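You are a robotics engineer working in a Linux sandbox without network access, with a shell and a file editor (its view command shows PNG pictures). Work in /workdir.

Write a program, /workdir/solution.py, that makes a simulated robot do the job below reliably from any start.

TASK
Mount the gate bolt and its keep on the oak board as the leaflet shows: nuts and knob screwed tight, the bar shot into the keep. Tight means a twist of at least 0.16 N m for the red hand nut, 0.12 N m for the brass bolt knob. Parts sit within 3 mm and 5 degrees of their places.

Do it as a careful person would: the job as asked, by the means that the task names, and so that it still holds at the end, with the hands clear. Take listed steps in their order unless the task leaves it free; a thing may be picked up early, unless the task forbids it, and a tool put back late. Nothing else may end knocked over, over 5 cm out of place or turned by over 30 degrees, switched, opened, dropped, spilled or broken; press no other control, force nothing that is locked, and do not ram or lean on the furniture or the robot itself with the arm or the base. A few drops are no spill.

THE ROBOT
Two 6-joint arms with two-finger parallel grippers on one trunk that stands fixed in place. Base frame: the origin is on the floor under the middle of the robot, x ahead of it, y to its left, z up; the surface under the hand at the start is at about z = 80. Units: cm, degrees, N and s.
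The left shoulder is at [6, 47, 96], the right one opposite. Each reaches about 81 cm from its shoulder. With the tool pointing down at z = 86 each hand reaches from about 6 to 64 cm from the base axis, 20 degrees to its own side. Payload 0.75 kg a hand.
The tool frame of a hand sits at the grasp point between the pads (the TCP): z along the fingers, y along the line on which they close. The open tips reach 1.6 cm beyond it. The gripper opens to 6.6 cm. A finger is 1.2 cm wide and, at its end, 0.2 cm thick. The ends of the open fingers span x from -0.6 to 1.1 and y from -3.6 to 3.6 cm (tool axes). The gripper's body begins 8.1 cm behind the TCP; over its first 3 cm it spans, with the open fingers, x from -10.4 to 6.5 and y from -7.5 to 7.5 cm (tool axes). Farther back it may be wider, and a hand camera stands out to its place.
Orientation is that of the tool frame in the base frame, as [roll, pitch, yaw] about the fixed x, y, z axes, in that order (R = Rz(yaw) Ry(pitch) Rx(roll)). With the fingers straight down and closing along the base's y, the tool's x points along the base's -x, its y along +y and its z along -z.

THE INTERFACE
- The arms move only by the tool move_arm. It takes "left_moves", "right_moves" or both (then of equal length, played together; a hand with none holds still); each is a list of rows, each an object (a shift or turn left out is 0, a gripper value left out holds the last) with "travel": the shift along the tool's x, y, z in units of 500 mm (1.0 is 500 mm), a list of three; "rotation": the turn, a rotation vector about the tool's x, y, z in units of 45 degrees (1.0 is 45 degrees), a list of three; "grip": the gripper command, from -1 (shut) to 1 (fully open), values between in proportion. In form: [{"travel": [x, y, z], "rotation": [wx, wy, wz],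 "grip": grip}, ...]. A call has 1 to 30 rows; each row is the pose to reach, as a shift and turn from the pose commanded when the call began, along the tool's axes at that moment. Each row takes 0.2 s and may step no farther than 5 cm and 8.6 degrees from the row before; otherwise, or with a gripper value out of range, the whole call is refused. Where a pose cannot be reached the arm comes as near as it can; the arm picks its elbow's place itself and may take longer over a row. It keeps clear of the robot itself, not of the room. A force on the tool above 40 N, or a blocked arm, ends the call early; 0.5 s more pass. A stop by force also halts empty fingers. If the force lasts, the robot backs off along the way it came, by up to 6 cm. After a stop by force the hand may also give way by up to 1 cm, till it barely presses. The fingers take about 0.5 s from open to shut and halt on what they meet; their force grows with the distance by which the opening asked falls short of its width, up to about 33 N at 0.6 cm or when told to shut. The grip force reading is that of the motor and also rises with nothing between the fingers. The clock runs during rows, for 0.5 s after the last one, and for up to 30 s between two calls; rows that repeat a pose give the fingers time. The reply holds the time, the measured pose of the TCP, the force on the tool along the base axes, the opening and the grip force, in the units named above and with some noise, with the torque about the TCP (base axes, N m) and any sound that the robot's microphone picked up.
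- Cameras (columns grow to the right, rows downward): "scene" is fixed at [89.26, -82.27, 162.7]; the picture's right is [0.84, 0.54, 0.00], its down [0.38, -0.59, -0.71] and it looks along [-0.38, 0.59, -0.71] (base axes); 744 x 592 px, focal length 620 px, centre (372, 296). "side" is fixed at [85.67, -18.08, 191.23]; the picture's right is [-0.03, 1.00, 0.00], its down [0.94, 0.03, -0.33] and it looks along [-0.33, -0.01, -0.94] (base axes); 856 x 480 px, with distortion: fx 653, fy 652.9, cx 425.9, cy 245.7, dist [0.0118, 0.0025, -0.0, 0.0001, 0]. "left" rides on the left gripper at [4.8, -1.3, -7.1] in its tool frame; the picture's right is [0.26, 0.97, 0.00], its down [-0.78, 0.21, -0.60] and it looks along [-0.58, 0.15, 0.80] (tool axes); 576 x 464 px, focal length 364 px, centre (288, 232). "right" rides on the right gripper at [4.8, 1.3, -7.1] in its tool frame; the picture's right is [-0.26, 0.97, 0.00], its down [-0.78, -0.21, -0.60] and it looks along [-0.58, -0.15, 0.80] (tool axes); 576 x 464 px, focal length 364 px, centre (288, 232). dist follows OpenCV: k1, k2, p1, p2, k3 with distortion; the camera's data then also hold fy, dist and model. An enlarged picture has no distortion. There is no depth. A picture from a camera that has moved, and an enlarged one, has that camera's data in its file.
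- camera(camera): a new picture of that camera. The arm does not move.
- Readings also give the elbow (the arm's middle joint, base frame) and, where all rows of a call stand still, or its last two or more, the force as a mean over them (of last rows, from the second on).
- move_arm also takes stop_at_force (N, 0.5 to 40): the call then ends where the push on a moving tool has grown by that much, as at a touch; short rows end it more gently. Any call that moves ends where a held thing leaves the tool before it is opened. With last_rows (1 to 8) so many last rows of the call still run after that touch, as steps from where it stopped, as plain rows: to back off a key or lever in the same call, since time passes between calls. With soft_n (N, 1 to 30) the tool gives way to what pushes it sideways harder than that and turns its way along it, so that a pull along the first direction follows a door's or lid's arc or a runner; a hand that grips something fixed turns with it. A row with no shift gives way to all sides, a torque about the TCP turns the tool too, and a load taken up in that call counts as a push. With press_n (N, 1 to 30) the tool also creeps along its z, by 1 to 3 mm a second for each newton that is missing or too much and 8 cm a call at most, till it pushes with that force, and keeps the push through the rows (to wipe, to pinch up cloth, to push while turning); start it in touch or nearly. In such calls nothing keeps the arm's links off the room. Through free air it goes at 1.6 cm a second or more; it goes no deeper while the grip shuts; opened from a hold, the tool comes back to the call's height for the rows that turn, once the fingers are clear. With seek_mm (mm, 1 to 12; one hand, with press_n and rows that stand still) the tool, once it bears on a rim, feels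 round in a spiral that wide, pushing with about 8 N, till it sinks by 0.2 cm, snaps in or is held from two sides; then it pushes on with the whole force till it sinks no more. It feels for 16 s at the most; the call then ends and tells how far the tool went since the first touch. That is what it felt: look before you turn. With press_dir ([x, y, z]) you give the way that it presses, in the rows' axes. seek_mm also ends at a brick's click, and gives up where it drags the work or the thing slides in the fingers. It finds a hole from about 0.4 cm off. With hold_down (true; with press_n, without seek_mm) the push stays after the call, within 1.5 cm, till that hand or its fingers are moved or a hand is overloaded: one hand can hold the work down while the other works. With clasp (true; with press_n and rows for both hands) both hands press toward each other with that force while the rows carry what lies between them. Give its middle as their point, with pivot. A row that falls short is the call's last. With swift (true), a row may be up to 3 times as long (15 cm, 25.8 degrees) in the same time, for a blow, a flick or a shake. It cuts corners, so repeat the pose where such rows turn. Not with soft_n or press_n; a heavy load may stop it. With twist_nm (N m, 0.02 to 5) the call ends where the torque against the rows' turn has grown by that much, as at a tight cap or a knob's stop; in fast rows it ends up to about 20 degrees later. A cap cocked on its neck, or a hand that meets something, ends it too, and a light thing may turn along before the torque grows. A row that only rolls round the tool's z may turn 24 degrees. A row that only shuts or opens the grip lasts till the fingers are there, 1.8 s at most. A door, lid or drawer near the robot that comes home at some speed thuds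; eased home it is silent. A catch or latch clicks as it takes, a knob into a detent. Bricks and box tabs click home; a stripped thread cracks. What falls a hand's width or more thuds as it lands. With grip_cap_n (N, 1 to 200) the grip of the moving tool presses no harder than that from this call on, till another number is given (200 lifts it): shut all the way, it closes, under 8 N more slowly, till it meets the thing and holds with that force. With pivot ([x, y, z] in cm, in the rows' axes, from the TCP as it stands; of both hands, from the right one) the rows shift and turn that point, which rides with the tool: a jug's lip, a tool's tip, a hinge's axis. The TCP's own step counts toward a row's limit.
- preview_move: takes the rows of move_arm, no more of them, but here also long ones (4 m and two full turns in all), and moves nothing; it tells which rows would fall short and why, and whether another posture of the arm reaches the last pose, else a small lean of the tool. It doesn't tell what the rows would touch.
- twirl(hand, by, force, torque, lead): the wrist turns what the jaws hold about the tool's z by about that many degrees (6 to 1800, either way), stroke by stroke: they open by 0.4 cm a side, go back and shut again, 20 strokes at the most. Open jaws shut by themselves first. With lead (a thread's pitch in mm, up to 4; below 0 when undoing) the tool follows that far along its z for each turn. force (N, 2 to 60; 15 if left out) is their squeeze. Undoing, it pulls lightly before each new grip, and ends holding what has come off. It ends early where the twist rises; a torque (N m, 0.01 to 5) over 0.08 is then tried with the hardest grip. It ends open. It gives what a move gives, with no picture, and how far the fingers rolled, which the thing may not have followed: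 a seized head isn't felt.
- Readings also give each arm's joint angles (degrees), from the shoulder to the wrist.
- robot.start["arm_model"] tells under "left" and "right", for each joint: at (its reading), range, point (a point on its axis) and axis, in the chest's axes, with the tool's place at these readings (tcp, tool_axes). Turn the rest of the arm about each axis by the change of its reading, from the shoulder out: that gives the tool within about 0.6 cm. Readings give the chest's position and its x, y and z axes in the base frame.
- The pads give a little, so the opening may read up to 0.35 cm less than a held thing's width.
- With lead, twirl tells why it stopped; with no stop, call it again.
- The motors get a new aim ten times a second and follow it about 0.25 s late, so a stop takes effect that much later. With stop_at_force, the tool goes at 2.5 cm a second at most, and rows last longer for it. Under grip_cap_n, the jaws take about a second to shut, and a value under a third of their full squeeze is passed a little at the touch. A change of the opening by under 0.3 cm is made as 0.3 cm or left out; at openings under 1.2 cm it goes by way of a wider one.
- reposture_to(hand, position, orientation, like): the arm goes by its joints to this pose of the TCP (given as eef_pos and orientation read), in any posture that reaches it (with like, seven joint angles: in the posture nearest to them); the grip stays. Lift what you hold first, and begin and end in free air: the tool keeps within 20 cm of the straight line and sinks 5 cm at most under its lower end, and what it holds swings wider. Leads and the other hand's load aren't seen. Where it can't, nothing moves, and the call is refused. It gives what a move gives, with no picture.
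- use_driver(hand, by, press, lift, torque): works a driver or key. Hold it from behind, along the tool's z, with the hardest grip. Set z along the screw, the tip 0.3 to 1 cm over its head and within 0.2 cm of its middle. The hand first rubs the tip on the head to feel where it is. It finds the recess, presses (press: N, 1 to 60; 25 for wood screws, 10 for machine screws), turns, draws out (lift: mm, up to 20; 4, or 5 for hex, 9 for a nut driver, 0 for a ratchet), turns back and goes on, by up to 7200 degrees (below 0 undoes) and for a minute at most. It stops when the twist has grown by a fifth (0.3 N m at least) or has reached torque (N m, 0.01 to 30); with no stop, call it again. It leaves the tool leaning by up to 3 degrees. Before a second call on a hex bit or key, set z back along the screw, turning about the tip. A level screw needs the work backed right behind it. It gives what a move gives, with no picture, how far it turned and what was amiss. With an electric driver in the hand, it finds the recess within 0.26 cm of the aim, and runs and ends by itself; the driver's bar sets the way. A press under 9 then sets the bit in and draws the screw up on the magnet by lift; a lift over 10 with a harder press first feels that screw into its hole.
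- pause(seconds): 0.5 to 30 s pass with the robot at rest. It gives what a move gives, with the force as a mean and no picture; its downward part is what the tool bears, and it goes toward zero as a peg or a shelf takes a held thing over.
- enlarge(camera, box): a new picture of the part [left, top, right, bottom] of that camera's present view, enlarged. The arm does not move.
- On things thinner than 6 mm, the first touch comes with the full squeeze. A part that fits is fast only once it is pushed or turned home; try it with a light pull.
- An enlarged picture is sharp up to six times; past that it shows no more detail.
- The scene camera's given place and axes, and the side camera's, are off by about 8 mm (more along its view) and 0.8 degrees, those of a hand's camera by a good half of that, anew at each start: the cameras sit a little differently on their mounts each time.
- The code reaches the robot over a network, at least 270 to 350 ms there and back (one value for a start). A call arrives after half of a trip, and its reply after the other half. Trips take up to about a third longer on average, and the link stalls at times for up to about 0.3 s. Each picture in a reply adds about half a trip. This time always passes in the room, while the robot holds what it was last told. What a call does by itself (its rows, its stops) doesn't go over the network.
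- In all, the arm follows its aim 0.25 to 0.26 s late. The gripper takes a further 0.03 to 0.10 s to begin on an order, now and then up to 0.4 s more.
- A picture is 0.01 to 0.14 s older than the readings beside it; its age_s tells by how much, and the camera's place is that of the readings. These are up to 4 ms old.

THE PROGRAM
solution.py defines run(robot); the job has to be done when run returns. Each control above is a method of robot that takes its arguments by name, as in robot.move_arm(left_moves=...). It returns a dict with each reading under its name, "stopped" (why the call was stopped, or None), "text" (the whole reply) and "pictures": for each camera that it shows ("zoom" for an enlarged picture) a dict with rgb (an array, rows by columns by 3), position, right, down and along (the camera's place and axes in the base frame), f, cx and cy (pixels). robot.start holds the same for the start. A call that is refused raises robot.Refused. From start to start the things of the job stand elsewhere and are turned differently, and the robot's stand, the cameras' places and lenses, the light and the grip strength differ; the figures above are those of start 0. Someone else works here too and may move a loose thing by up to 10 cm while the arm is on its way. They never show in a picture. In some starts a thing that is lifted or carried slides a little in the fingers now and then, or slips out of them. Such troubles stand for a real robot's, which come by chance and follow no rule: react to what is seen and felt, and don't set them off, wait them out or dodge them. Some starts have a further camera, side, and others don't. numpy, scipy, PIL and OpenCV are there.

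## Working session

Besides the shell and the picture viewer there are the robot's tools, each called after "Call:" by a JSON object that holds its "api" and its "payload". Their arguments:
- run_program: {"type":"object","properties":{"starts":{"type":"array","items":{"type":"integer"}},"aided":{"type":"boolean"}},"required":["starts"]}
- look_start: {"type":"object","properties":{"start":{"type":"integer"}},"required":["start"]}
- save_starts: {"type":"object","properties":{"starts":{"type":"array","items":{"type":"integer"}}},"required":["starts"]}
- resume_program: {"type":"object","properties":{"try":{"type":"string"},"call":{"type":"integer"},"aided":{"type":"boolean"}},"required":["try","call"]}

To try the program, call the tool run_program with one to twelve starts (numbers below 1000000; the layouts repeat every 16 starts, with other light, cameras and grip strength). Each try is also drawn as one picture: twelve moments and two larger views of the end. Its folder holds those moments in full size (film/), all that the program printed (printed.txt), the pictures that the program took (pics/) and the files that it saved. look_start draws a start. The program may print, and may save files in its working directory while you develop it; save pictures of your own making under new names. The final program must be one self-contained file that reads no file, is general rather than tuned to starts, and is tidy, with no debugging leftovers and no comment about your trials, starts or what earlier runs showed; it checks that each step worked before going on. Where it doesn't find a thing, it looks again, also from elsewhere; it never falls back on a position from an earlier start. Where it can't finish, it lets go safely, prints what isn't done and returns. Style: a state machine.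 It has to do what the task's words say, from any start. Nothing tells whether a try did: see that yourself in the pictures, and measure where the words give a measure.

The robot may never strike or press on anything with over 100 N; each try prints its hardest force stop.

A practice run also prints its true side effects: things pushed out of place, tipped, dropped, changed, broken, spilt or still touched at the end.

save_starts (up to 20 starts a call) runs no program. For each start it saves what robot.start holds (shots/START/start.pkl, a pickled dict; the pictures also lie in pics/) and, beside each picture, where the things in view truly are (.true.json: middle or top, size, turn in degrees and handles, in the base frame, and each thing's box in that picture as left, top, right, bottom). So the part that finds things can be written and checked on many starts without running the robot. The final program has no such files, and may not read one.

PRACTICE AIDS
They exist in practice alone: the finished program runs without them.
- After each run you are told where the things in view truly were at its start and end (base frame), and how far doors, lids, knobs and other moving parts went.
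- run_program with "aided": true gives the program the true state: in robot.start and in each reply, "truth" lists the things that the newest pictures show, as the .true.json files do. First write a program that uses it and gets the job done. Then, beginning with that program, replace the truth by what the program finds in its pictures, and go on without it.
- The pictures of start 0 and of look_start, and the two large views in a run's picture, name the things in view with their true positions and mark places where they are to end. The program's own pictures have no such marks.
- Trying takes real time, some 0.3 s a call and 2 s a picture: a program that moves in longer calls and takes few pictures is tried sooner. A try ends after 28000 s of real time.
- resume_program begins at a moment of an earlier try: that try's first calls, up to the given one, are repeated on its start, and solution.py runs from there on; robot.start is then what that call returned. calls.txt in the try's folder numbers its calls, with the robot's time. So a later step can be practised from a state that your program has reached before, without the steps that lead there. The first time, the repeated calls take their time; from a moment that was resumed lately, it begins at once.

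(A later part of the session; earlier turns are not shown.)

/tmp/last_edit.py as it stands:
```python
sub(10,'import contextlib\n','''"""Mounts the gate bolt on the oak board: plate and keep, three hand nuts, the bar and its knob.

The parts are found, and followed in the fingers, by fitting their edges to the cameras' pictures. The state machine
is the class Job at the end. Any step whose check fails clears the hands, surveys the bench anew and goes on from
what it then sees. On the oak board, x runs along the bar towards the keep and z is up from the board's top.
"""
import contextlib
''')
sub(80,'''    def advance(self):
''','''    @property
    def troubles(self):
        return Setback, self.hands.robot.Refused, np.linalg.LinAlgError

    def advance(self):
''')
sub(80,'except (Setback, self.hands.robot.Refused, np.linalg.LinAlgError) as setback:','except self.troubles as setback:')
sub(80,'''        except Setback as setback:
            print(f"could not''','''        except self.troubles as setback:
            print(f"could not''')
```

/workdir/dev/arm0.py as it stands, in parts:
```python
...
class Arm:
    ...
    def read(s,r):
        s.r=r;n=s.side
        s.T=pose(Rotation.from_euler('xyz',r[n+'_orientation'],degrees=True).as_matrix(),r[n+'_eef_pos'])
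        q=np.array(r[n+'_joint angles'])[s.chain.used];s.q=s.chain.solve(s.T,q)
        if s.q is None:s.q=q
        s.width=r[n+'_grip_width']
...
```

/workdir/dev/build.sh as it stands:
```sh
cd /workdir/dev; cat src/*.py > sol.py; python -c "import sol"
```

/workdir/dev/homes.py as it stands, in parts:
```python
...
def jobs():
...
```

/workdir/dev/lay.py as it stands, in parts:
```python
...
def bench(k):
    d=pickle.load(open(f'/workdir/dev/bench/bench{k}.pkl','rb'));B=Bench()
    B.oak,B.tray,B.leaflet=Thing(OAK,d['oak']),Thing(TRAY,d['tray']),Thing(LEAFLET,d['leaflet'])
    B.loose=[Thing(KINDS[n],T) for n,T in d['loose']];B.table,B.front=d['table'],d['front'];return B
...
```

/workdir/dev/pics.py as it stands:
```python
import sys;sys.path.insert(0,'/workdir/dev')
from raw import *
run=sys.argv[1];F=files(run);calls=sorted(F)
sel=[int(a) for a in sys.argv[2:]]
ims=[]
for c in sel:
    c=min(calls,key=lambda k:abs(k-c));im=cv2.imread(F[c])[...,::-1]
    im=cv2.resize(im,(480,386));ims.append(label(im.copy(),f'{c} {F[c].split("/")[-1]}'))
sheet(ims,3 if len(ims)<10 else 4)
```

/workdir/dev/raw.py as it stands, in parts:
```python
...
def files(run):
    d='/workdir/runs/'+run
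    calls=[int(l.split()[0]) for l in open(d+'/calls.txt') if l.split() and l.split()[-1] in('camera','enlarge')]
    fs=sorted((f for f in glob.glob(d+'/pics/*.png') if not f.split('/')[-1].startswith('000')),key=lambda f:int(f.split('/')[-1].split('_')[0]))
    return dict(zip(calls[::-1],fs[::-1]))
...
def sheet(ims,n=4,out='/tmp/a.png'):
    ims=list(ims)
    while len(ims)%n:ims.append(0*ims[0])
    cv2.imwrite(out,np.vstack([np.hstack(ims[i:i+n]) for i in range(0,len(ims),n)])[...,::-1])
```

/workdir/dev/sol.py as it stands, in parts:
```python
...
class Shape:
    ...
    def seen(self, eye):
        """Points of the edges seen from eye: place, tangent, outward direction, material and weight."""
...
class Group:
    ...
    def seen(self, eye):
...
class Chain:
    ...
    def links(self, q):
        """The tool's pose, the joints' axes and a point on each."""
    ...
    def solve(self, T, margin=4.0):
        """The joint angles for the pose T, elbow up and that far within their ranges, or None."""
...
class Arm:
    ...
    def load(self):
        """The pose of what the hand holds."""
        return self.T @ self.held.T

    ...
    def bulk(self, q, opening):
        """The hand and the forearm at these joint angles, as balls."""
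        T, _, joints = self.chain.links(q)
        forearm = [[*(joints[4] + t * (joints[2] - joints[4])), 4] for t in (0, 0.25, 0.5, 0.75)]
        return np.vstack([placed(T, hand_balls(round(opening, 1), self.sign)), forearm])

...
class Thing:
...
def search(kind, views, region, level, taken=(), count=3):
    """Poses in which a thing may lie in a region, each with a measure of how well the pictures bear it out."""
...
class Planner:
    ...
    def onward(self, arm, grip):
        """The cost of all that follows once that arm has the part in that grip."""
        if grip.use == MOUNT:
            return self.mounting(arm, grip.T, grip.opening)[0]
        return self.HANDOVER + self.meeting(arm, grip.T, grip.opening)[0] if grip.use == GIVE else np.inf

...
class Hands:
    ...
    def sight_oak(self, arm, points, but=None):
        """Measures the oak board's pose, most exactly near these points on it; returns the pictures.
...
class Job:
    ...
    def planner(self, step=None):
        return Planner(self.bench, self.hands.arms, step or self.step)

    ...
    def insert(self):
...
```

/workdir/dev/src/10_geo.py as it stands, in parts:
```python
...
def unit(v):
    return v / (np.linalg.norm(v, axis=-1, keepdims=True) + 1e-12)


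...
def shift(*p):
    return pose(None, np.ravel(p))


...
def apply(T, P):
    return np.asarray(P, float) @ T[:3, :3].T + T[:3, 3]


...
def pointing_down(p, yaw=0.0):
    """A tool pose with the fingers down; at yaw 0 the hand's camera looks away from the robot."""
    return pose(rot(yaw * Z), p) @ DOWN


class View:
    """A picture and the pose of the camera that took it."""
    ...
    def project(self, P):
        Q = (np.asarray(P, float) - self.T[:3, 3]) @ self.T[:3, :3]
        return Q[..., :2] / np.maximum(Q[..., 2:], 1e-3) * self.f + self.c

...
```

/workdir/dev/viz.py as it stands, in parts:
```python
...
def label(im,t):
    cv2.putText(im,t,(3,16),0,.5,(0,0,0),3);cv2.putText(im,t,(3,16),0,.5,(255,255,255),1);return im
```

```bash
cd /workdir; cat > /tmp/c.py <<'E'
import sys;sys.path.insert(0,'/workdir/dev')
from homes import *
for L,(run,j) in jobs().items():
    B=j.bench;was=B.oak.T;B.loose=[];B.mounted={s.name:Thing(s.kind,s.place) for s in STEPS[:5]};o=''
    for d in ((0,0),(0,2.5),(0,-2.5),(-2.5,0),(2.5,0),(-1.8,1.8)):
        B.oak.T=shift(*d,0)@was;P=j.planner(STEPS[5])
        o+=' %5.1f%s'%min((P.onward(a,g)+g.cost,a.side[0]) for a in j.hands.arms for g in GRIPS[BAR] if g.use==MOUNT)
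    print(L,was[:2,3],o)
E
python /tmp/c.py; for r in runs/039_* runs/042_*; do python - $r <<'E'
import sys,re
L=open(sys.argv[1]+'/trace.txt').read().split('\n');st='';out=[];first=None;last=None
for l in L:
    m=re.search(r'(sight_oak.*|survey missed.* oak) \[\s*([-\d.]+)\s+([-\d.]+)\s+[-\d.]+\s*\] z\[.*\] yaw([-\d.]+)',l)
    if m:
        p=[float(x) for x in m.groups()[1:]]
        if first is None:first=p
        last=p
    if 'PRINT' in l and l.endswith('done') and last:out.append('%s(%.1f,%.1f,%.0f)'%(l.split('PRINT ')[1][:5].replace(' ',''),*[a-b for a,b in zip(last,first)]))
    if '= RESTORE' in l:out.append('R')
print(sys.argv[1][-11:],*out[2:])
E
done; cat dev/src/30_arm.py
```

```text
0 [ 40.6  -14.61]    3.3l   2.4l   2.7r   2.5l   4.5l   2.2l
1 [ 34.98 -25.51]    0.7r   0.7r   0.7r   0.8r   0.7r   0.8r
2 [ 44.65 -10.12]    2.9l   2.0l   4.2l   2.1l   4.1l   1.5l
3 [ 39.26 -24.74]    0.7r   1.0r   0.6r   0.7r   1.0r   0.8r
4 [ 45.17 -30.3 ]    0.5r   0.9r   0.5r   0.5r   0.9r   0.6r
5 [ 40.32 -30.76]    0.5r   0.6r   0.5r   0.6r   0.5r   0.6r
6 [ 46.08 -14.27]    5.9l   4.3l   4.7r   4.4l   7.8l   3.7l
7 [35.38 -9.73]    0.5l   0.1l   0.9l   0.3l   0.7l   0.1l
8 [ 50.08 -25.55]    2.9r   3.8r   1.9r   1.8r   4.2r   2.8r
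9 [ 35.47 -14.64]    1.9l   0.9l   1.4r   1.2l   2.5l   0.7l
10 [ 35.27 -14.88]    2.0l   0.9l   1.3r   1.3l   2.5l   0.8l
11 [ 41.35 -20.16]    1.6r   2.6r   1.1r   1.2r   2.4r   1.7r
12 [ 45.69 -10.44]    3.5l   2.5l   5.0l   2.5l   5.1l   2.1l
13 [ 44.97 -25.14]    1.1r   1.8r   0.9r   1.0r   1.8r   1.1r
14 [ 44.83 -29.96]    0.5r   0.9r   0.5r   0.5r   0.9r   0.5r
15 [ 40.66 -15.19]    3.2r   2.4l   2.4r   2.6l   4.2r   2.2l
039_start65
039_start66
039_start67 nut1(0.1,0.9,0) nut2(-0.1,1.3,-0) nut3(-0.2,1.2,-0) bar:(-0.0,1.0,-1) knob:(-0.2,1.1,-1)
039_start68 nut1(0.2,0.3,1) nut2(-0.1,0.6,-0) nut3(0.2,0.6,1) bar:(-0.2,0.3,1)
039_start70 nut1(-1.1,-1.3,-1) R nut2(-1.4,-1.1,-1) R nut3(-3.7,0.1,-10) bar:(-3.6,0.0,-10) knob:(-4.0,0.2,-11)
039_start72
039_start73 nut1(-0.3,-0.5,1) nut2(-1.4,-1.1,6) R nut3(-1.2,-1.1,7)
039_start74 nut1(0.3,-0.8,-2) nut2(0.1,-1.4,-0) R nut3(1.7,-0.7,8) bar:(1.8,-0.8,8) knob:(1.5,-0.9,9)
039_start77 nut1(-0.2,-1.1,-0) R nut2(0.2,-1.1,1) R nut3(1.1,-1.5,6) bar:(1.1,-1.6,7) knob:(1.0,-1.9,7)
039_start78 nut1(-0.4,-0.5,0) nut2(-0.5,-0.6,1) nut3(-1.8,1.3,-2) bar:(-2.6,-1.9,-0) knob:(-2.8,-1.9,0)
042_start69 nut1(-1.4,0.5,2) nut2(-1.6,1.0,1) R nut3(-1.4,1.1,3) bar:(-1.4,0.9,2) knob:(-1.5,0.9,1)
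042_start71
042_start75 nut1(-0.4,-0.1,0) nut2(-1.6,0.3,2) R nut3(-1.5,0.3,3) bar:(-2.1,1.0,4) knob:(-1.8,0.2,4)
042_start76 R R R nut1(-0.7,1.5,-5) nut2(-1.3,1.3,-0) R nut3(-2.2,2.7,-5) bar:(-1.2,2.3,-4)
042_start79 nut1(-0.7,-0.5,2) nut2(-1.5,-0.8,4) R nut3(-1.4,-0.6,6) bar:(-1.2,-0.8,6)
042_start81 nut1(-0.4,0.3,2) nut2(-1.1,0.1,2) R nut3(-1.5,-0.1,1) bar:(-1.1,-0.2,1) knob:(-1.9,-0.2,0)
042_start82 nut1(-1.8,-0.4,2) nut2(-2.3,-0.4,4) nut3(-2.4,-0.4,3) bar:(-1.0,0.6,3) knob:(-1.9,-1.1,1)
042_start84 nut1(0.0,-0.1,-0) nut2(-0.2,-0.0,-1) nut3(-0.8,-0.2,-3) bar:(-1.2,-0.2,-2)
042_start88 nut1(-1.1,0.4,4) R nut2(-1.5,0.8,4) R nut3(-1.5,1.0,2) bar:(-1.3,0.7,2)
042_start89 nut1(-0.6,-0.4,1) nut2(-1.5,-0.8,4) R R R nut3(-1.2,-0.6,5) bar:(-1.0,-0.8,5) knob:(-1.3,-0.6,4)


# ---------------------------------------------------------------- the arms

class Setback(Exception):
    """A step did not go as planned."""


class Chain:
    """An arm's six turning joints, from the robot's own description of them."""

    def __init__(self, start, side):
        model = start["arm_model"][side]
        chest = pose(squared_up(start["chest axes"]), start["chest position"])
        self.used = [i for i, (low, high) in enumerate(model["range"]) if high > low]
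        self.low, self.high = np.array(model["range"])[self.used].T
        self.at = np.array(model["at"])[self.used]
        self.points = apply(chest, np.array(model["point"])[self.used])
        self.axes = unit(np.array(model["axis"])[self.used] @ chest[:3, :3].T)
        self.tool = chest @ pose(squared_up(model["tool_axes"]), model["tcp"])
        straight_wrist = np.r_[self.at[:3], 0, 0, 0]
        self.tool, self.axes, self.points = self.links(straight_wrist)
        self.at, self.shoulder = straight_wrist, self.points[1]
        self.wrist = apply(inv(self.tool), self.points[4])
        self.length = np.linalg.norm(np.diff(self.points[[1, 2, 4]], axis=0), axis=1).sum()

    def links(self, q):
        """The tool's pose, the joints' axes and a point on each."""
        R, p, axes, points = np.eye(3), np.zeros(3), [], []
        for axis, point, change in zip(self.axes, self.points, q - self.at):
            axes.append(R @ axis)
            points.append(R @ point + p)
            step = rot(axis * change)
            R, p = R @ step, p + R @ (point - step @ point)
        return pose(R, p) @ self.tool, np.array(axes), np.array(points)

    def forward(self, q):
        return self.links(q)[0]

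    def slopes(self, q):
        T, axes, points = self.links(q)
        return np.vstack([np.radians(np.cross(axes, T[:3, 3] - points)).T, axes.T])

    def polished(self, T, q):
        for _ in range(3):
            J = self.slopes(q)
            q = q + np.linalg.solve(J.T @ J + 1e-6 * np.eye(6), J.T @ difference(T, self.forward(q)))
        return q

    def solve(self, T, margin=4.0):
        """The joint angles for the pose T, elbow up and that far within their ranges, or None."""
        shoulder, elbow, wrist = self.points[[1, 2, 4]]
        upper, fore = elbow - shoulder, wrist - elbow
        goal = apply(T, self.wrist) - shoulder
        a, b = np.linalg.norm(upper), np.linalg.norm(fore)
        cosine = (goal @ goal - a * a - b * b) / (2 * a * b)
        if abs(cosine) >= 1:
            return None
        base = angle_about(self.axes[0], upper + fore, goal)
        bend = np.degrees(np.arccos(cosine)) - angle(upper, fore)
        R0, R2 = rot(self.axes[0] * base), rot(self.axes[2] * bend)
        lift = angle_about(self.axes[1], upper + R2 @ fore, R0.T @ goal)
        B = np.stack([self.axes[3], self.axes[4], np.cross(self.axes[3], self.axes[4])], 1)
        W = B.T @ (R0 @ rot(self.axes[1] * lift) @ R2).T @ T[:3, :3] @ self.tool[:3, :3].T @ B
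        hand = np.arctan2([W[1, 0], np.hypot(W[1, 0], W[2, 0]), W[0, 1]], [-W[2, 0], W[0, 0], W[0, 2]])
        q = self.at + np.r_[base, lift, bend, np.degrees(hand)]
        inside = (q > self.low + margin).all() and (q < self.high - margin).all()
        return q if inside and q[4] > 2.5 * margin and q[2] > 2 * margin else None


class Arm:
    """One arm, steered by its joints. Poses are true ones, as far as the calibration knows them."""

    FRICTION = np.array([0.12, 0.8, 0.28, 0.1, 0.1, 0.1])  # degrees by which each joint trails its aim
    GIVE = np.array([0, 0.17, 0.2, 0.5, 0.35, 0])  # degrees by which it gives, for a load of 1 N at 57 cm
    LEARNING = np.array([0.7, 0.5, 0.25, 0.25, 0.15, 0.4])
    WIDEST = 6.6

    def __init__(self, robot, side):
        self.robot, self.side, self.sign = robot, side, 1 if side == "left" else -1
        self.chain = Chain(robot.start, side)
        self.offsets, self.heading, self.sag = np.zeros((3, 6))
        self.take(robot.start)
        self.aim, self.opening = self.read.copy(), self.WIDEST
        self.astray = False  # whether the robot may have set its aim elsewhere than self.aim
        self.held = self.grip = None  # a Thing with its pose in the tool's frame, and the Grip on it
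        self.lens = View(robot.start["pictures"][side])
        self.mount = self.given_mount = inv(self.T) @ self.lens.given

    @property
    def q(self):
        return self.read + self.offsets

    @property
    def T(self):
        return self.chain.forward(self.q)

    @property
    def load(self):
        """The pose of what the hand holds."""
        return self.T @ self.held.T

    def take(self, reply):
        R = Rotation.from_euler("xyz", reply[f"{self.side}_orientation"], degrees=True).as_matrix()
        rough = np.array(reply[f"{self.side}_joint angles"])[self.chain.used]
        self.read = self.chain.polished(pose(R, reply[f"{self.side}_eef_pos"]), rough)
        self.width, self.reply = reply[f"{self.side}_grip_width"], reply
        return reply

    def play(self, rows, **options):
        """One call of rows (shift, turn); true if a torque that was asked for ended it."""
        moves = [dict(travel=list(p / 50), rotation=list(w / 45), grip=self.opening / 3.3 - 1) for p, w in rows]
        try:
            stopped = self.take(self.robot.move_arm(**{f"{self.side}_moves": moves}, **options))["stopped"]
        except self.robot.Refused as refusal:
            raise Setback(f"a move of the {self.side} arm was refused: {refusal}")
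        self.astray |= bool(stopped) or "out of reach" in self.reply["text"]
        if stopped:
            self.aim, self.heading = self.read.copy(), np.zeros(6)
            if "torque" not in stopped or "twist_nm" not in options:
                raise Setback(f"the {self.side} arm {stopped}")
        return bool(stopped)

    def realign(self):
        """Sets the robot's aim to self.aim outright, if it may have strayed; rows only ever shift it."""
        if not self.astray:
            return
        T, like = self.chain.forward(self.aim), self.reply[f"{self.side}_joint angles"]
        orientation = Rotation.from_matrix(T[:3, :3]).as_euler("xyz", degrees=True)
        with contextlib.suppress(self.robot.Refused):
            self.take(self.robot.reposture_to(hand=self.side, position=list(T[:3, 3]), orientation=list(orientation),
                                              like=list(like)))
            self.astray, self.sag = False, self.sag * (self.GIVE > 0)

    def spaced(self, aims):
        """These aims, with more between those that are too far apart for one row."""
        steps = [self.aim]
        for aim in aims:
            d = difference(self.chain.forward(aim), self.chain.forward(steps[-1]))
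            count = 1 + int(max(np.linalg.norm(d[:3]) / 4.5, np.linalg.norm(d[3:]) / 8.3))
            steps += list(np.linspace(steps[-1], aim, count + 1)[1:])
        return steps[1:]

    def send(self, aims, **options):
        aims = self.spaced(aims)
        while len(aims):
            start, rows, w = inv(self.chain.forward(self.aim)), [], np.zeros(3)
            for aim in aims[:30]:
                D = start @ self.chain.forward(aim)
                short = rotvec(D[:3, :3])
                w = min(short, short - 360 * unit(short), key=lambda v: np.linalg.norm(v - w))
                rows.append((D[:3, 3], w))
            if self.play(rows, **options):
                return True
            self.aim, aims = aims[len(rows) - 1], aims[len(rows):]
        return False

    def follow(self, path, learn=True, press=0.0, **options):
        """Takes the joints along a path, each aimed ahead by what its friction and its load hold it back.
        Where the hand is to touch nothing, what it then misses is learnt as sag. Where it bears on something,
        it can press straight down by so many newtons; a deeper aim alone would also push it outward."""
        last, lead, aims = self.q, self.aim - self.read, []
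        moved = self.GIVE * press > 0
        droop = ((self.held.kind.weight if self.held else 0) - press) * self.chain.slopes(path[-1])[2] * self.GIVE
        for i, q in enumerate(path):
            moving = np.abs(q - last) > 0.02
            self.heading, last = np.where(moving, np.sign(q - last), self.heading), np.where(moving, q, last)
            moved |= moving
            gain = 0.65 if i < len(path) - 1 else 1.0
            lead = lead + gain * moved * (self.heading * self.FRICTION + self.sag + droop - lead)
            aims.append(last - self.offsets + lead)
        stopped = self.send(aims, **options)
        if learn and not stopped:
            self.sag = self.sag + self.LEARNING * np.clip(path[-1] - self.q, -0.8, 0.8) * moved
        return stopped

    def roll(self, degrees, rests=1):
        """Turns the last joint alone, after the jaws have reached their opening."""
        turns = np.r_[np.linspace(0, degrees, int(abs(degrees) / 22) + 2), [degrees] * rests]
        self.play([(np.zeros(3), w * Z) for w in turns])
        self.aim[5] += degrees
        self.heading[5], self.astray = np.sign(degrees), True

    def joints_for(self, T):
        q = self.chain.solve(T, 0.5)
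        if q is None:
            raise Setback(f"the {self.side} arm cannot reach that far")
        return self.chain.polished(T, q)

    def within_reach(self, T, limit=2.0):
        """The pose T, drawn towards the shoulder by what the arm lacks in reach, if that is within the limit."""
        inward = unit((self.chain.shoulder - T[:3, 3]) * [1, 1, 0])
        poses = (shift(way * inward) @ T for way in np.linspace(0, limit, 9))
        return next((A for A in poses if self.chain.solve(A, 2.0) is not None), T)

    def paced(self, route, speed):
        """Rows along a finely sampled route of joint angles, easing in and out; speed is in cm a row."""
        poses = [self.chain.forward(q) for q in route]
        steps = np.array([difference(b, a) for a, b in zip(poses, poses[1:])])
        effort = np.maximum(np.linalg.norm(steps[:, :3], axis=1) / speed,
                            np.linalg.norm(steps[:, 3:], axis=1) / min(6.5, 4 * speed))
        way = np.r_[0, np.cumsum(effort + 1e-6)]
        count = int(np.ceil(way[-1])) + 2
        pace = np.minimum(1, np.minimum(np.arange(1, count + 1) / 2, np.arange(count, 0, -1) / 2.5))
        marks = np.cumsum(pace) / pace.sum() * way[-1]
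        return list(np.stack([np.interp(marks, way, joint) for joint in np.transpose(route)], 1))

    def slide_to(self, T, speed=1.5, learn=True):
        """Moves the tool along a straight line."""
        start = self.T
        path = self.paced([self.q] + [self.joints_for(between(start, T, t / 8)) for t in range(1, 9)], speed)
        self.follow(path + path[-1:], learn)

    def miss(self, T, point=(0, 0, 0)):
        """How far a point of the tool, and the tool's turn, are from what the pose T asks."""
        return difference(T @ shift(point), self.T @ shift(point))

    def trim(self, T, point=(0, 0, 0), free=Z, slack=0.25):
        """A small step towards T. The point is held to its place across the direction free; the wrist,
        which has the least friction, does what is too fine for the large joints."""
        J = self.chain.slopes(self.q)
        J[:3] += np.radians(np.cross(J[3:].T, self.T[:3, :3] @ point)).T
        W = np.zeros((6, 6))
        W[:3, :3] = (np.eye(3) - np.outer(free, free)) / 0.02 + np.outer(free, free) / slack
        W[3:, 3:] = np.diag([1 / 0.7, 1 / 0.7, 1 / 0.25])
        effort = np.diag(np.array([0.2, 0.3, 0.3, 0.5, 0.5, 1.0]) ** -2)
        wanted, use = W @ self.miss(T, point), np.ones(6, bool)
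        for _ in range(2):
            A = W @ J * use
            step = np.linalg.solve(A.T @ A + effort, A.T @ wanted)
            use &= (np.abs(step) > [0.1, 0.25, 0.2, 0.04, 0.04, 0.08]) | (step * self.heading > 0.02)
        self.follow([self.q + step * t for t in (0.5, 0.85, 1, 1)])

    def settle(self, T, point=(0, 0, 0), free=Z, within=0.05, slack=0.25):
        """Trims until the point is that near its place; returns what is left."""
        for attempt in range(5):
            miss = self.miss(T, point)
            along = miss[:3] @ free
            across = np.linalg.norm(miss[:3] - along * free)
            near = across < within + 0.012 * attempt and abs(along) < slack
            if attempt == 4 or near and np.abs(miss[3:]).max() < 1.2:
                return across
            self.trim(T, point, free, slack)

    def jaws(self, opening, force=200):
        self.opening = float(np.clip(opening, 0, self.WIDEST))
        self.play([(np.zeros(3), np.zeros(3))], grip_cap_n=force)

    @property
    def twist(self):
        """The torque with which the hand turns what it holds about the fingers' axis."""
        return -self.T[:3, 2] @ self.reply[f"{self.side}_moment"]

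    def look(self, points=None, margin=0.6):
        """A picture from the hand's camera, enlarged round the given points if there are any."""
        if points is None:
            picture = self.robot.camera(camera=self.side)["pictures"][self.side]
        else:
            lens = self.lens
            lens.T = self.T @ self.mount
            uv = np.clip(lens.project(points), 0, lens.size)
            pad = margin * lens.f / max(np.median(lens.depth(points)), 3.0)
            half = lens.size / 2 * np.clip(((np.ptp(uv, axis=0) + 2 * pad) / lens.size).max(), 0.2, 1.0)
            middle = np.clip((uv.min(0) + uv.max(0)) / 2, half, lens.size - half)
            box = [int(round(v)) for v in np.r_[middle - half, middle + half]]
            picture = self.robot.enlarge(camera=self.side, box=box)["pictures"]["zoom"]
        view = View(picture)
        self.read = self.chain.polished(view.given @ inv(self.given_mount), self.read)
        view.T, view.arm, view.read, view.width = self.T @ self.mount, self, self.read, self.width
        self.mask_fingers(view)
        return view

    def bulk(self, q, opening):
        """The hand and the forearm at these joint angles, as balls."""
        T, _, joints = self.chain.links(q)
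        forearm = [[*(joints[4] + t * (joints[2] - joints[4])), 4] for t in (0, 0.25, 0.5, 0.75)]
        return np.vstack([placed(T, hand_balls(round(opening, 1), self.sign)), forearm])

    def mask_fingers(self, view, own=True):
        """Marks what the fingers hide in a picture, from the hand's own camera or from another."""
        T, width = (view.T @ inv(self.mount), view.width) if own else (self.T, self.width)
        view.covered[:] = False
        for side in (-1, 1):
            tip, knuckle, root = (finger_corners(side, width, length) for length in (0, 4.0, 7.5))
            view.cover(apply(T, np.vstack([tip, knuckle, root])), 0.006 * view.f)
            view.cover(apply(T, np.vstack([knuckle, root, knuckle + [0, 5 * side, 0], root + [0, 3 * side, 0]])))
```

```bash
cd /workdir; cat > /tmp/c.py <<'E'
import sys;sys.path.insert(0,'/workdir/dev')
from homes import *
J=jobs();seen={}
for f in sorted(glob.glob('/workdir/runs/*/pics/000_scene.json')+glob.glob('/workdir/shots/*/pics/*scene.json')):
    s=int(f.split('/')[3].split('start')[-1]);seen[s]=(np.array(json.load(open(f))['position']),os.path.exists(f.replace('scene','side')))
def hid(a,T,eye,oak):
    q=a.chain.solve(T,4)
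    if q is None:return -1
    _,_,jt=a.chain.links(q)
    balls=np.vstack([a.bulk(q,6.6),[[*(jt[2]+t*(jt[1]-jt[2])),4.5] for t in np.linspace(0,1,6)],[[*(jt[4]+t*(jt[2]-jt[4])),4.5] for t in np.linspace(0,1,9)]])
    P=apply(oak,[[x,y,0] for x in range(-16,11,2) for y in(-5,0,5)]);d=unit(eye-P)
    v=balls[None,:,:3]-P[:,None];off=np.linalg.norm(np.cross(v,d[:,None]),axis=2)-balls[:,3]
    return (off.min(1)<0.5).mean()
C=[(15,30,113),(8,25,113),(6,20,108),(12,15,116),(22,38,120),(25,47,120),(15,15,104),(24,20,115)]
for s,(eye,side) in sorted(seen.items(),key=lambda kv:(kv[0]%16,kv[0])):
    j=J[s%16][1];oak=j.bench.oak.T
    h=[[hid(a,pointing_down((x,y*a.sign,z)),eye,oak) for x,y,z in C] for a in j.hands.arms]
    if h[0][0]>0 or h[1][0]>0:print(s%16,s,eye.round(),side,np.array(h[0]),np.array(h[1]))
print(len(seen),np.array([e for e,_ in seen.values()]).round().astype(int).tolist())
E
python /tmp/c.py; python dev/pics.py 044_start87 $(python - <<'E'
import sys;sys.path.insert(0,'/workdir/dev')
from raw import *
F=files('044_start87');o=[c for c in sorted(F) if json.load(open(F[c][:-4]+'.json'))['position'][2]>130];print(*o[:3])
E
)
```

```text
1 33 [-30. -83. 162.] True [0.9  0.74 0.79 0.62 0.67 0.45 0.67 0.67] [0. 0. 0. 0. 0. 0. 0. 0.]
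7 55 [-54. -78. 187.] True [0.05 0.4  0.67 0.12 0.   0.12 0.4  0.02] [0. 0. 0. 0. 0. 0. 0. 0.]
7 71 [-34. -71. 205.] True [0.71 1.   0.67 0.95 0.05 0.   0.98 0.43] [0. 0. 0. 0. 0. 0. 0. 0.]
7 87 [-45. -66. 201.] True [0.29 0.93 1.   0.55 0.   0.   0.88 0.05] [0. 0. 0. 0. 0. 0. 0. 0.]
84 [[-46, 66, 168], [106, 26, 153], [89, -82, 163], [102, 43, 148], [80, -87, 162], [-46, 57, 179], [81, -75, 155], [99, 50, 158], [102, -76, 176], [101, 55, 188], [106, -76, 156], [-30, -83, 162], [98, -61, 152], [105, -95, 156], [108, -98, 152], [92, -110, 148], [101, -75, 169], [92, 22, 166], [46, 48, 168], [90, -69, 156], [95, -82, 163], [98, -133, 179], [105, -33, 159], [78, 36, 167], [71, 34, 178], [106, 48, 171], [69, 19, 170], [89, -56, 166], [107, -77, 171], [112, -113, 192], [105, 55, 154], [113, -12, 163], [90, -5, 177], [86, -80, 170], [102, 24, 173], [104, -89, 163], [-54, -78, 187], [94, -86, 178], [102, 60, 184], [69, 35, 174], [100, -134, 170], [105, 44, 175], [85, 15, 207], [90, -67, 156], [71, -1, 199], [100, -95, 163], [103, -71, 171], [95, 16, 170], [64, 55, 161], [91, -76, 171], [92, -7, 181], [107, 30, 163], [105, -86, 165], [-34, -71, 205], [106, -110, 199], [109, -18, 205], [75, 63, 170], [-46, 62, 174], [54, 61, 164], [103, -82, 172], [24, 9, 218], [-29, 54, 148], [112, -89, 158], [71, -93, 165], [86, -48, 172], [96, -101, 193], [-12, 2, 150], [105, -86, 154], [-45, -66, 201], [88, -94, 153], [94, 24, 164], [105, -104, 198], [91, -77, 170], [95, -139, 172], [91, -13, 176], [-22, 35, 163], [106, -101, 201], [104, -70, 178], [94, -102, 155], [100, -93, 164], [102, -86, 158], [90, 4, 173], [5, -105, 151], [-16, 43, 170]]
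```

View /tmp/a.png

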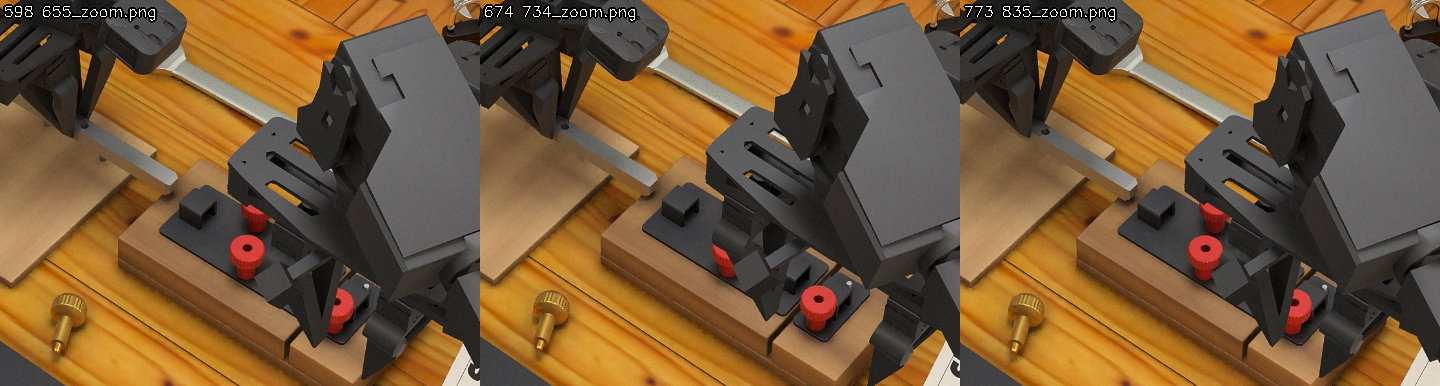

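```bash
cd /workdir; cat > /tmp/b.py <<'E'
import sys;sys.path.insert(0,'/workdir/dev')
from raw import *
F=files('044_start83')
ims=[]
for c in (208,210,212,214,228,230,252,254,256,258,272,274):
    f=F[c];p=json.load(open(f[:-4]+'.json'));p['rgb']=cv2.imread(f)[...,::-1].copy();v=View(p)
    uv=v.project(np.array([48.,-17.,81]))
    x,y=np.clip(uv,[80,70],[496,394]).astype(int)
    im=p['rgb'][y-70:y+70,x-80:x+80]
    im=(255*(im/255.)**0.7).astype('u1')
    ims.append(label(cv2.resize(im,(400,350),interpolation=cv2.INTER_CUBIC),str(c)))
sheet(ims,4)
E
python /tmp/b.py; grep -h "left the tool" runs/0[34]*/printed.txt | sed 's/^\[[0-9]*\] //' | cut -d: -f1 | sort | uniq -c; ls -d runs/0[34]*_* | wc -l; grep -h "not found" runs/0[34]*/printed.txt | sed 's/^\[[0-9]*\] //' | sort | uniq -c; grep -l "not found" runs/0[34]*/printed.txt
```

```text
      2 bar, insert
      2 bar, pick
      1 bar, recover
      2 bolt plate, pick
      2 bolt plate, relay
      2 bolt plate, seat
      1 keep, pick
      2 keep, seat
      3 knob, hand_over
      1 knob, screw
      1 knob, seat
      1 nut 1, screw
      1 nut 3, seat
61
      5 bar, plan: the bar is not found
      7 keep, plan: the keep is not found
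      1 knob, plan: the knob is not found
runs/037_start50/printed.txt
runs/038_start62/printed.txt
runs/042_start76/printed.txt
runs/042_start88/printed.txt
runs/044_start83/printed.txt
```

View /tmp/a.png

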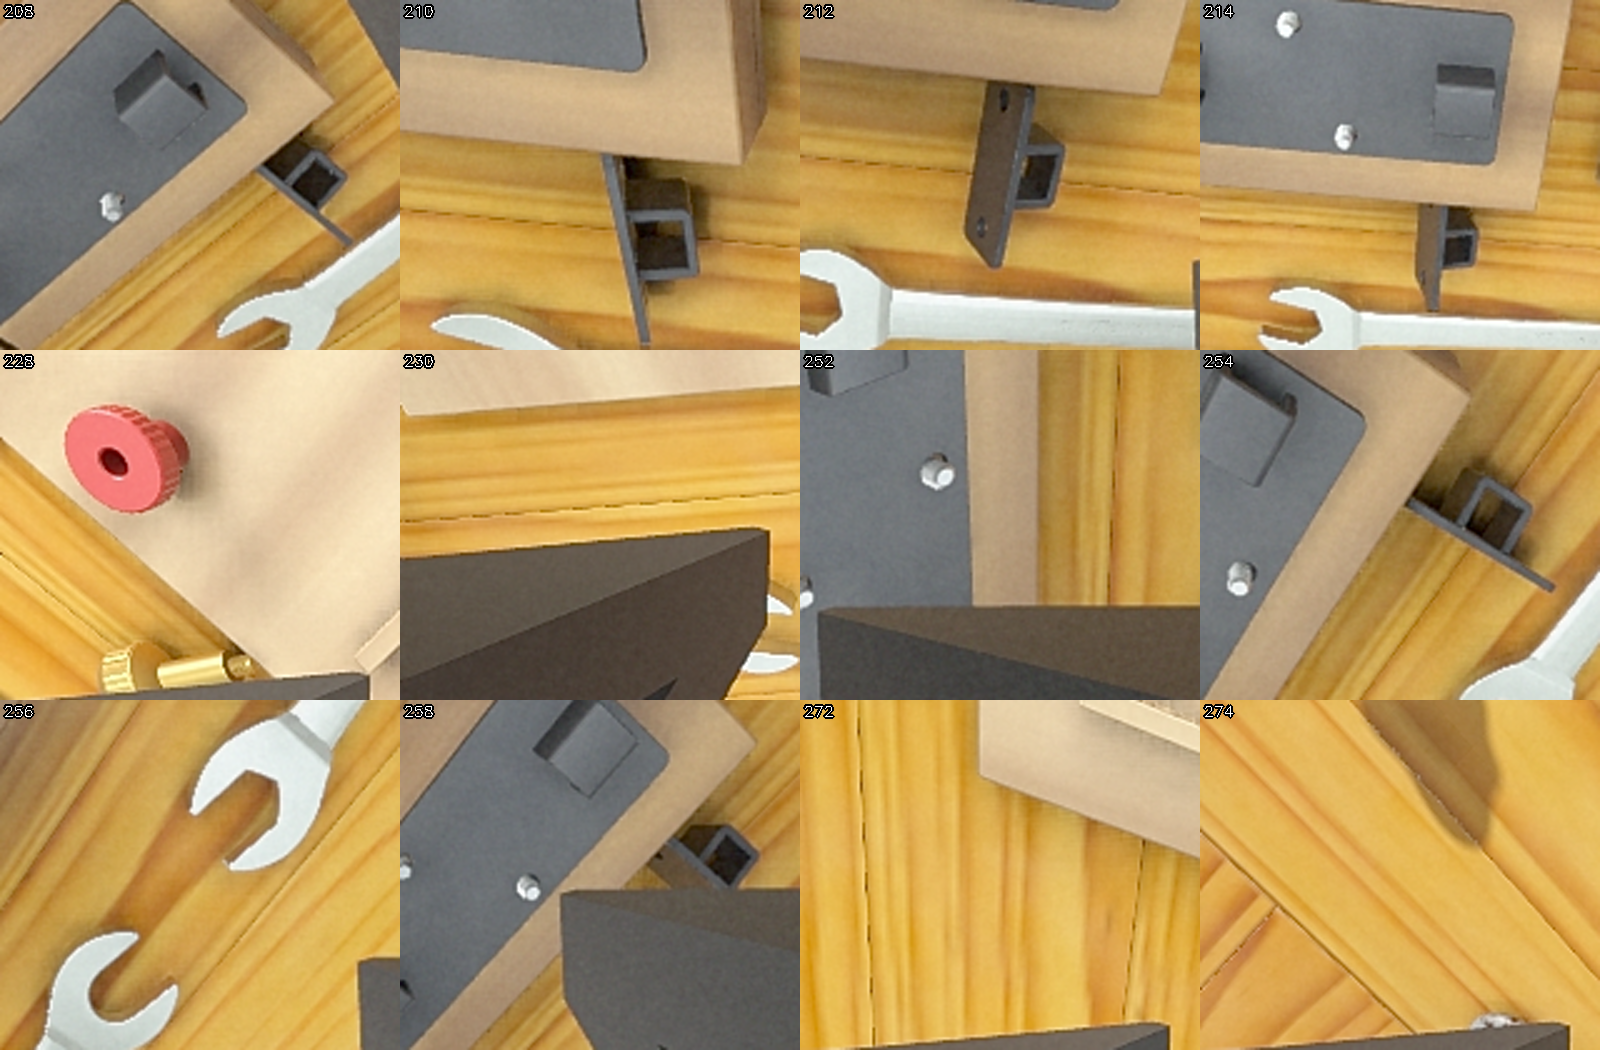

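```bash
cd /workdir; cat dev/src/10_geo.py; cat dev/ed.py
```

```text
"""Mounts the gate bolt on the oak board: plate and keep, three hand nuts, the bar and its knob.

The parts are found, and followed in the fingers, by fitting their edges to the cameras' pictures. The state machine
is the class Job at the end. Any step whose check fails clears the hands, surveys the bench anew and goes on from
what it then sees. On the oak board, x runs along the bar towards the keep and z is up from the board's top.
"""
import contextlib
import functools
import itertools
from dataclasses import dataclass, replace
from enum import Enum, auto

import cv2
import numpy as np
from scipy.spatial.transform import Rotation

TABLE = 80.0
X, Y, Z = np.eye(3)


# ---------------------------------------------------------------- poses and pictures (cm, degrees)

def rot(vector):
    return cv2.Rodrigues(np.radians(np.asarray(vector, float)))[0]


def rotvec(R):
    return np.degrees(Rotation.from_matrix(R).as_rotvec())


def unit(v):
    return v / (np.linalg.norm(v, axis=-1, keepdims=True) + 1e-12)


def angle(a, b):
    return np.degrees(np.arccos(np.clip(unit(a) @ unit(b), -1, 1)))


def angle_about(axis, a, b):
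    return np.degrees(np.arctan2(axis @ np.cross(a, b), a @ b - (a @ axis) * (b @ axis)))


def swing(a, b):
    """The least turn that takes the direction a to b."""
    axis = np.cross(a, b)
    return rot(unit(axis if np.linalg.norm(axis) > 1e-6 else np.cross(a, [0.6, 0.8, 0.01])) * angle(a, b))


def ramp(x, low, high):
    return np.clip((x - low) / (high - low), 0, 1)


def pose(R=None, p=(0, 0, 0)):
    T = np.eye(4)
    if R is not None:
        T[:3, :3] = R
    T[:3, 3] = p
    return T


def shift(*p):
    return pose(None, np.ravel(p))


def turn(vector):
    return pose(rot(vector))


def inv(T):
    return pose(T[:3, :3].T, -T[:3, :3].T @ T[:3, 3])


def apply(T, P):
    return np.asarray(P, float) @ T[:3, :3].T + T[:3, 3]


def nudged(T, x):
    return T @ pose(rot(x[3:]), x[:3])


def difference(A, B):
    """The shift and the turn from pose B to pose A, along the base axes."""
    return np.r_[A[:3, 3] - B[:3, 3], rotvec(A[:3, :3] @ B[:3, :3].T)]


def between(A, B, t):
    d = difference(B, A) * t
    return pose(rot(d[3:]) @ A[:3, :3], A[:3, 3] + d[:3])


def flat(T, like):
    """The pose T with the height and the tilt of another."""
    D = inv(like) @ T
    return like @ pose(rot(angle_about(Z, X, D[:3, 0]) * Z), D[:3, 3] * [1, 1, 0])


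def squared_up(columns):
    u, _, v = np.linalg.svd(np.stack(columns, 1))
    return u @ v


DOWN = turn(180 * Y)


def pointing_down(p, yaw=0.0):
    """A tool pose with the fingers down; at yaw 0 the hand's camera looks away from the robot."""
    return pose(rot(yaw * Z), p) @ DOWN


class View:
    """A picture and the pose of the camera that took it."""

    def __init__(self, picture):
        self.rgb = picture["rgb"]
        self.given = pose(squared_up([picture[k] for k in ("right", "down", "along")]), picture["position"])
        self.T = self.given
        self.f, self.c = picture["f"], np.array([picture["cx"], picture["cy"]]) - 0.5
        self.size = np.array(self.rgb.shape[1::-1])
        self.covered = np.zeros(self.rgb.shape[:2], bool)
        self.colours = {}

    def sample(self, uv, blur=0.7):
        """The picture's colours at a grid of points, blurred by that many pixels."""
        low = np.clip(uv.min((0, 1)) - 3 * blur - 2, 0, self.size - 2).astype(int)
        high = np.clip(uv.max((0, 1)) + 3 * blur + 3, low + 2, self.size).astype(int)
        patch = cv2.GaussianBlur(self.rgb[low[1]:high[1], low[0]:high[0]].astype("f4"), (0, 0), blur)
        return cv2.remap(patch, (uv - low).astype("f4"), None, cv2.INTER_LINEAR, borderMode=cv2.BORDER_REPLICATE)

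    def depth(self, P):
        return (np.asarray(P, float) - self.T[:3, 3]) @ self.T[:3, 2]

    def project(self, P):
        Q = (np.asarray(P, float) - self.T[:3, 3]) @ self.T[:3, :3]
        return Q[..., :2] / np.maximum(Q[..., 2:], 1e-3) * self.f + self.c

    def shows(self, P):
        uv = self.project(P)
        ij = np.clip(np.round(uv), 0, self.size - 1).astype(int)
        within = (self.depth(P) > 2) & (uv > 2).all(-1) & (uv < self.size - 3).all(-1)
        return within & ~self.covered[ij[..., 1], ij[..., 0]]

    def cover(self, P, margin=0):
        """Marks the hull of these points as hiding what lies behind it."""
        P = np.asarray(P, float)
        uv = self.project(P[self.depth(P) > 0.5])
        if len(uv) > 2:
            mask = np.zeros(self.covered.shape, "u1")
            hull = cv2.convexHull(np.clip(uv, -20000, 20000).astype("i4"))
            cv2.fillConvexPoly(mask, hull, 1)
            if margin >= 1:
                cv2.polylines(mask, [hull], True, 1, int(2 * margin))
            self.covered |= mask > 0
"""python dev/ed.py  (script on stdin; kept in /tmp/last_edit.py; all or nothing)"""
import glob,sys,os
S={}
def _f(n):
    f=n if isinstance(n,str) else glob.glob(f'/workdir/dev/src/{n}*')[0]
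    S.setdefault(f,open(f).read());return f
def sub(n,a,b):
    f=_f(n);assert S[f].count(a)==1,(f,S[f].count(a),a);S[f]=S[f].replace(a,b)
def block(n,start,end,new):
    f=_f(n);s=S[f];assert s.count(start)==1,(f,s.count(start),start);a=s.index(start);b=s.index(end,a+1) if end else len(s);S[f]=s[:a]+new+s[b:]
src=open(sys.argv[1]).read() if len(sys.argv)>1 else sys.stdin.read();open('/tmp/last_edit.py','w').write(src)
exec(src)
for f,s in S.items():open(f,'w').write(s)
print('edited' if os.system('bash /workdir/dev/build.sh')==0 else 'BUILD FAILED')
```

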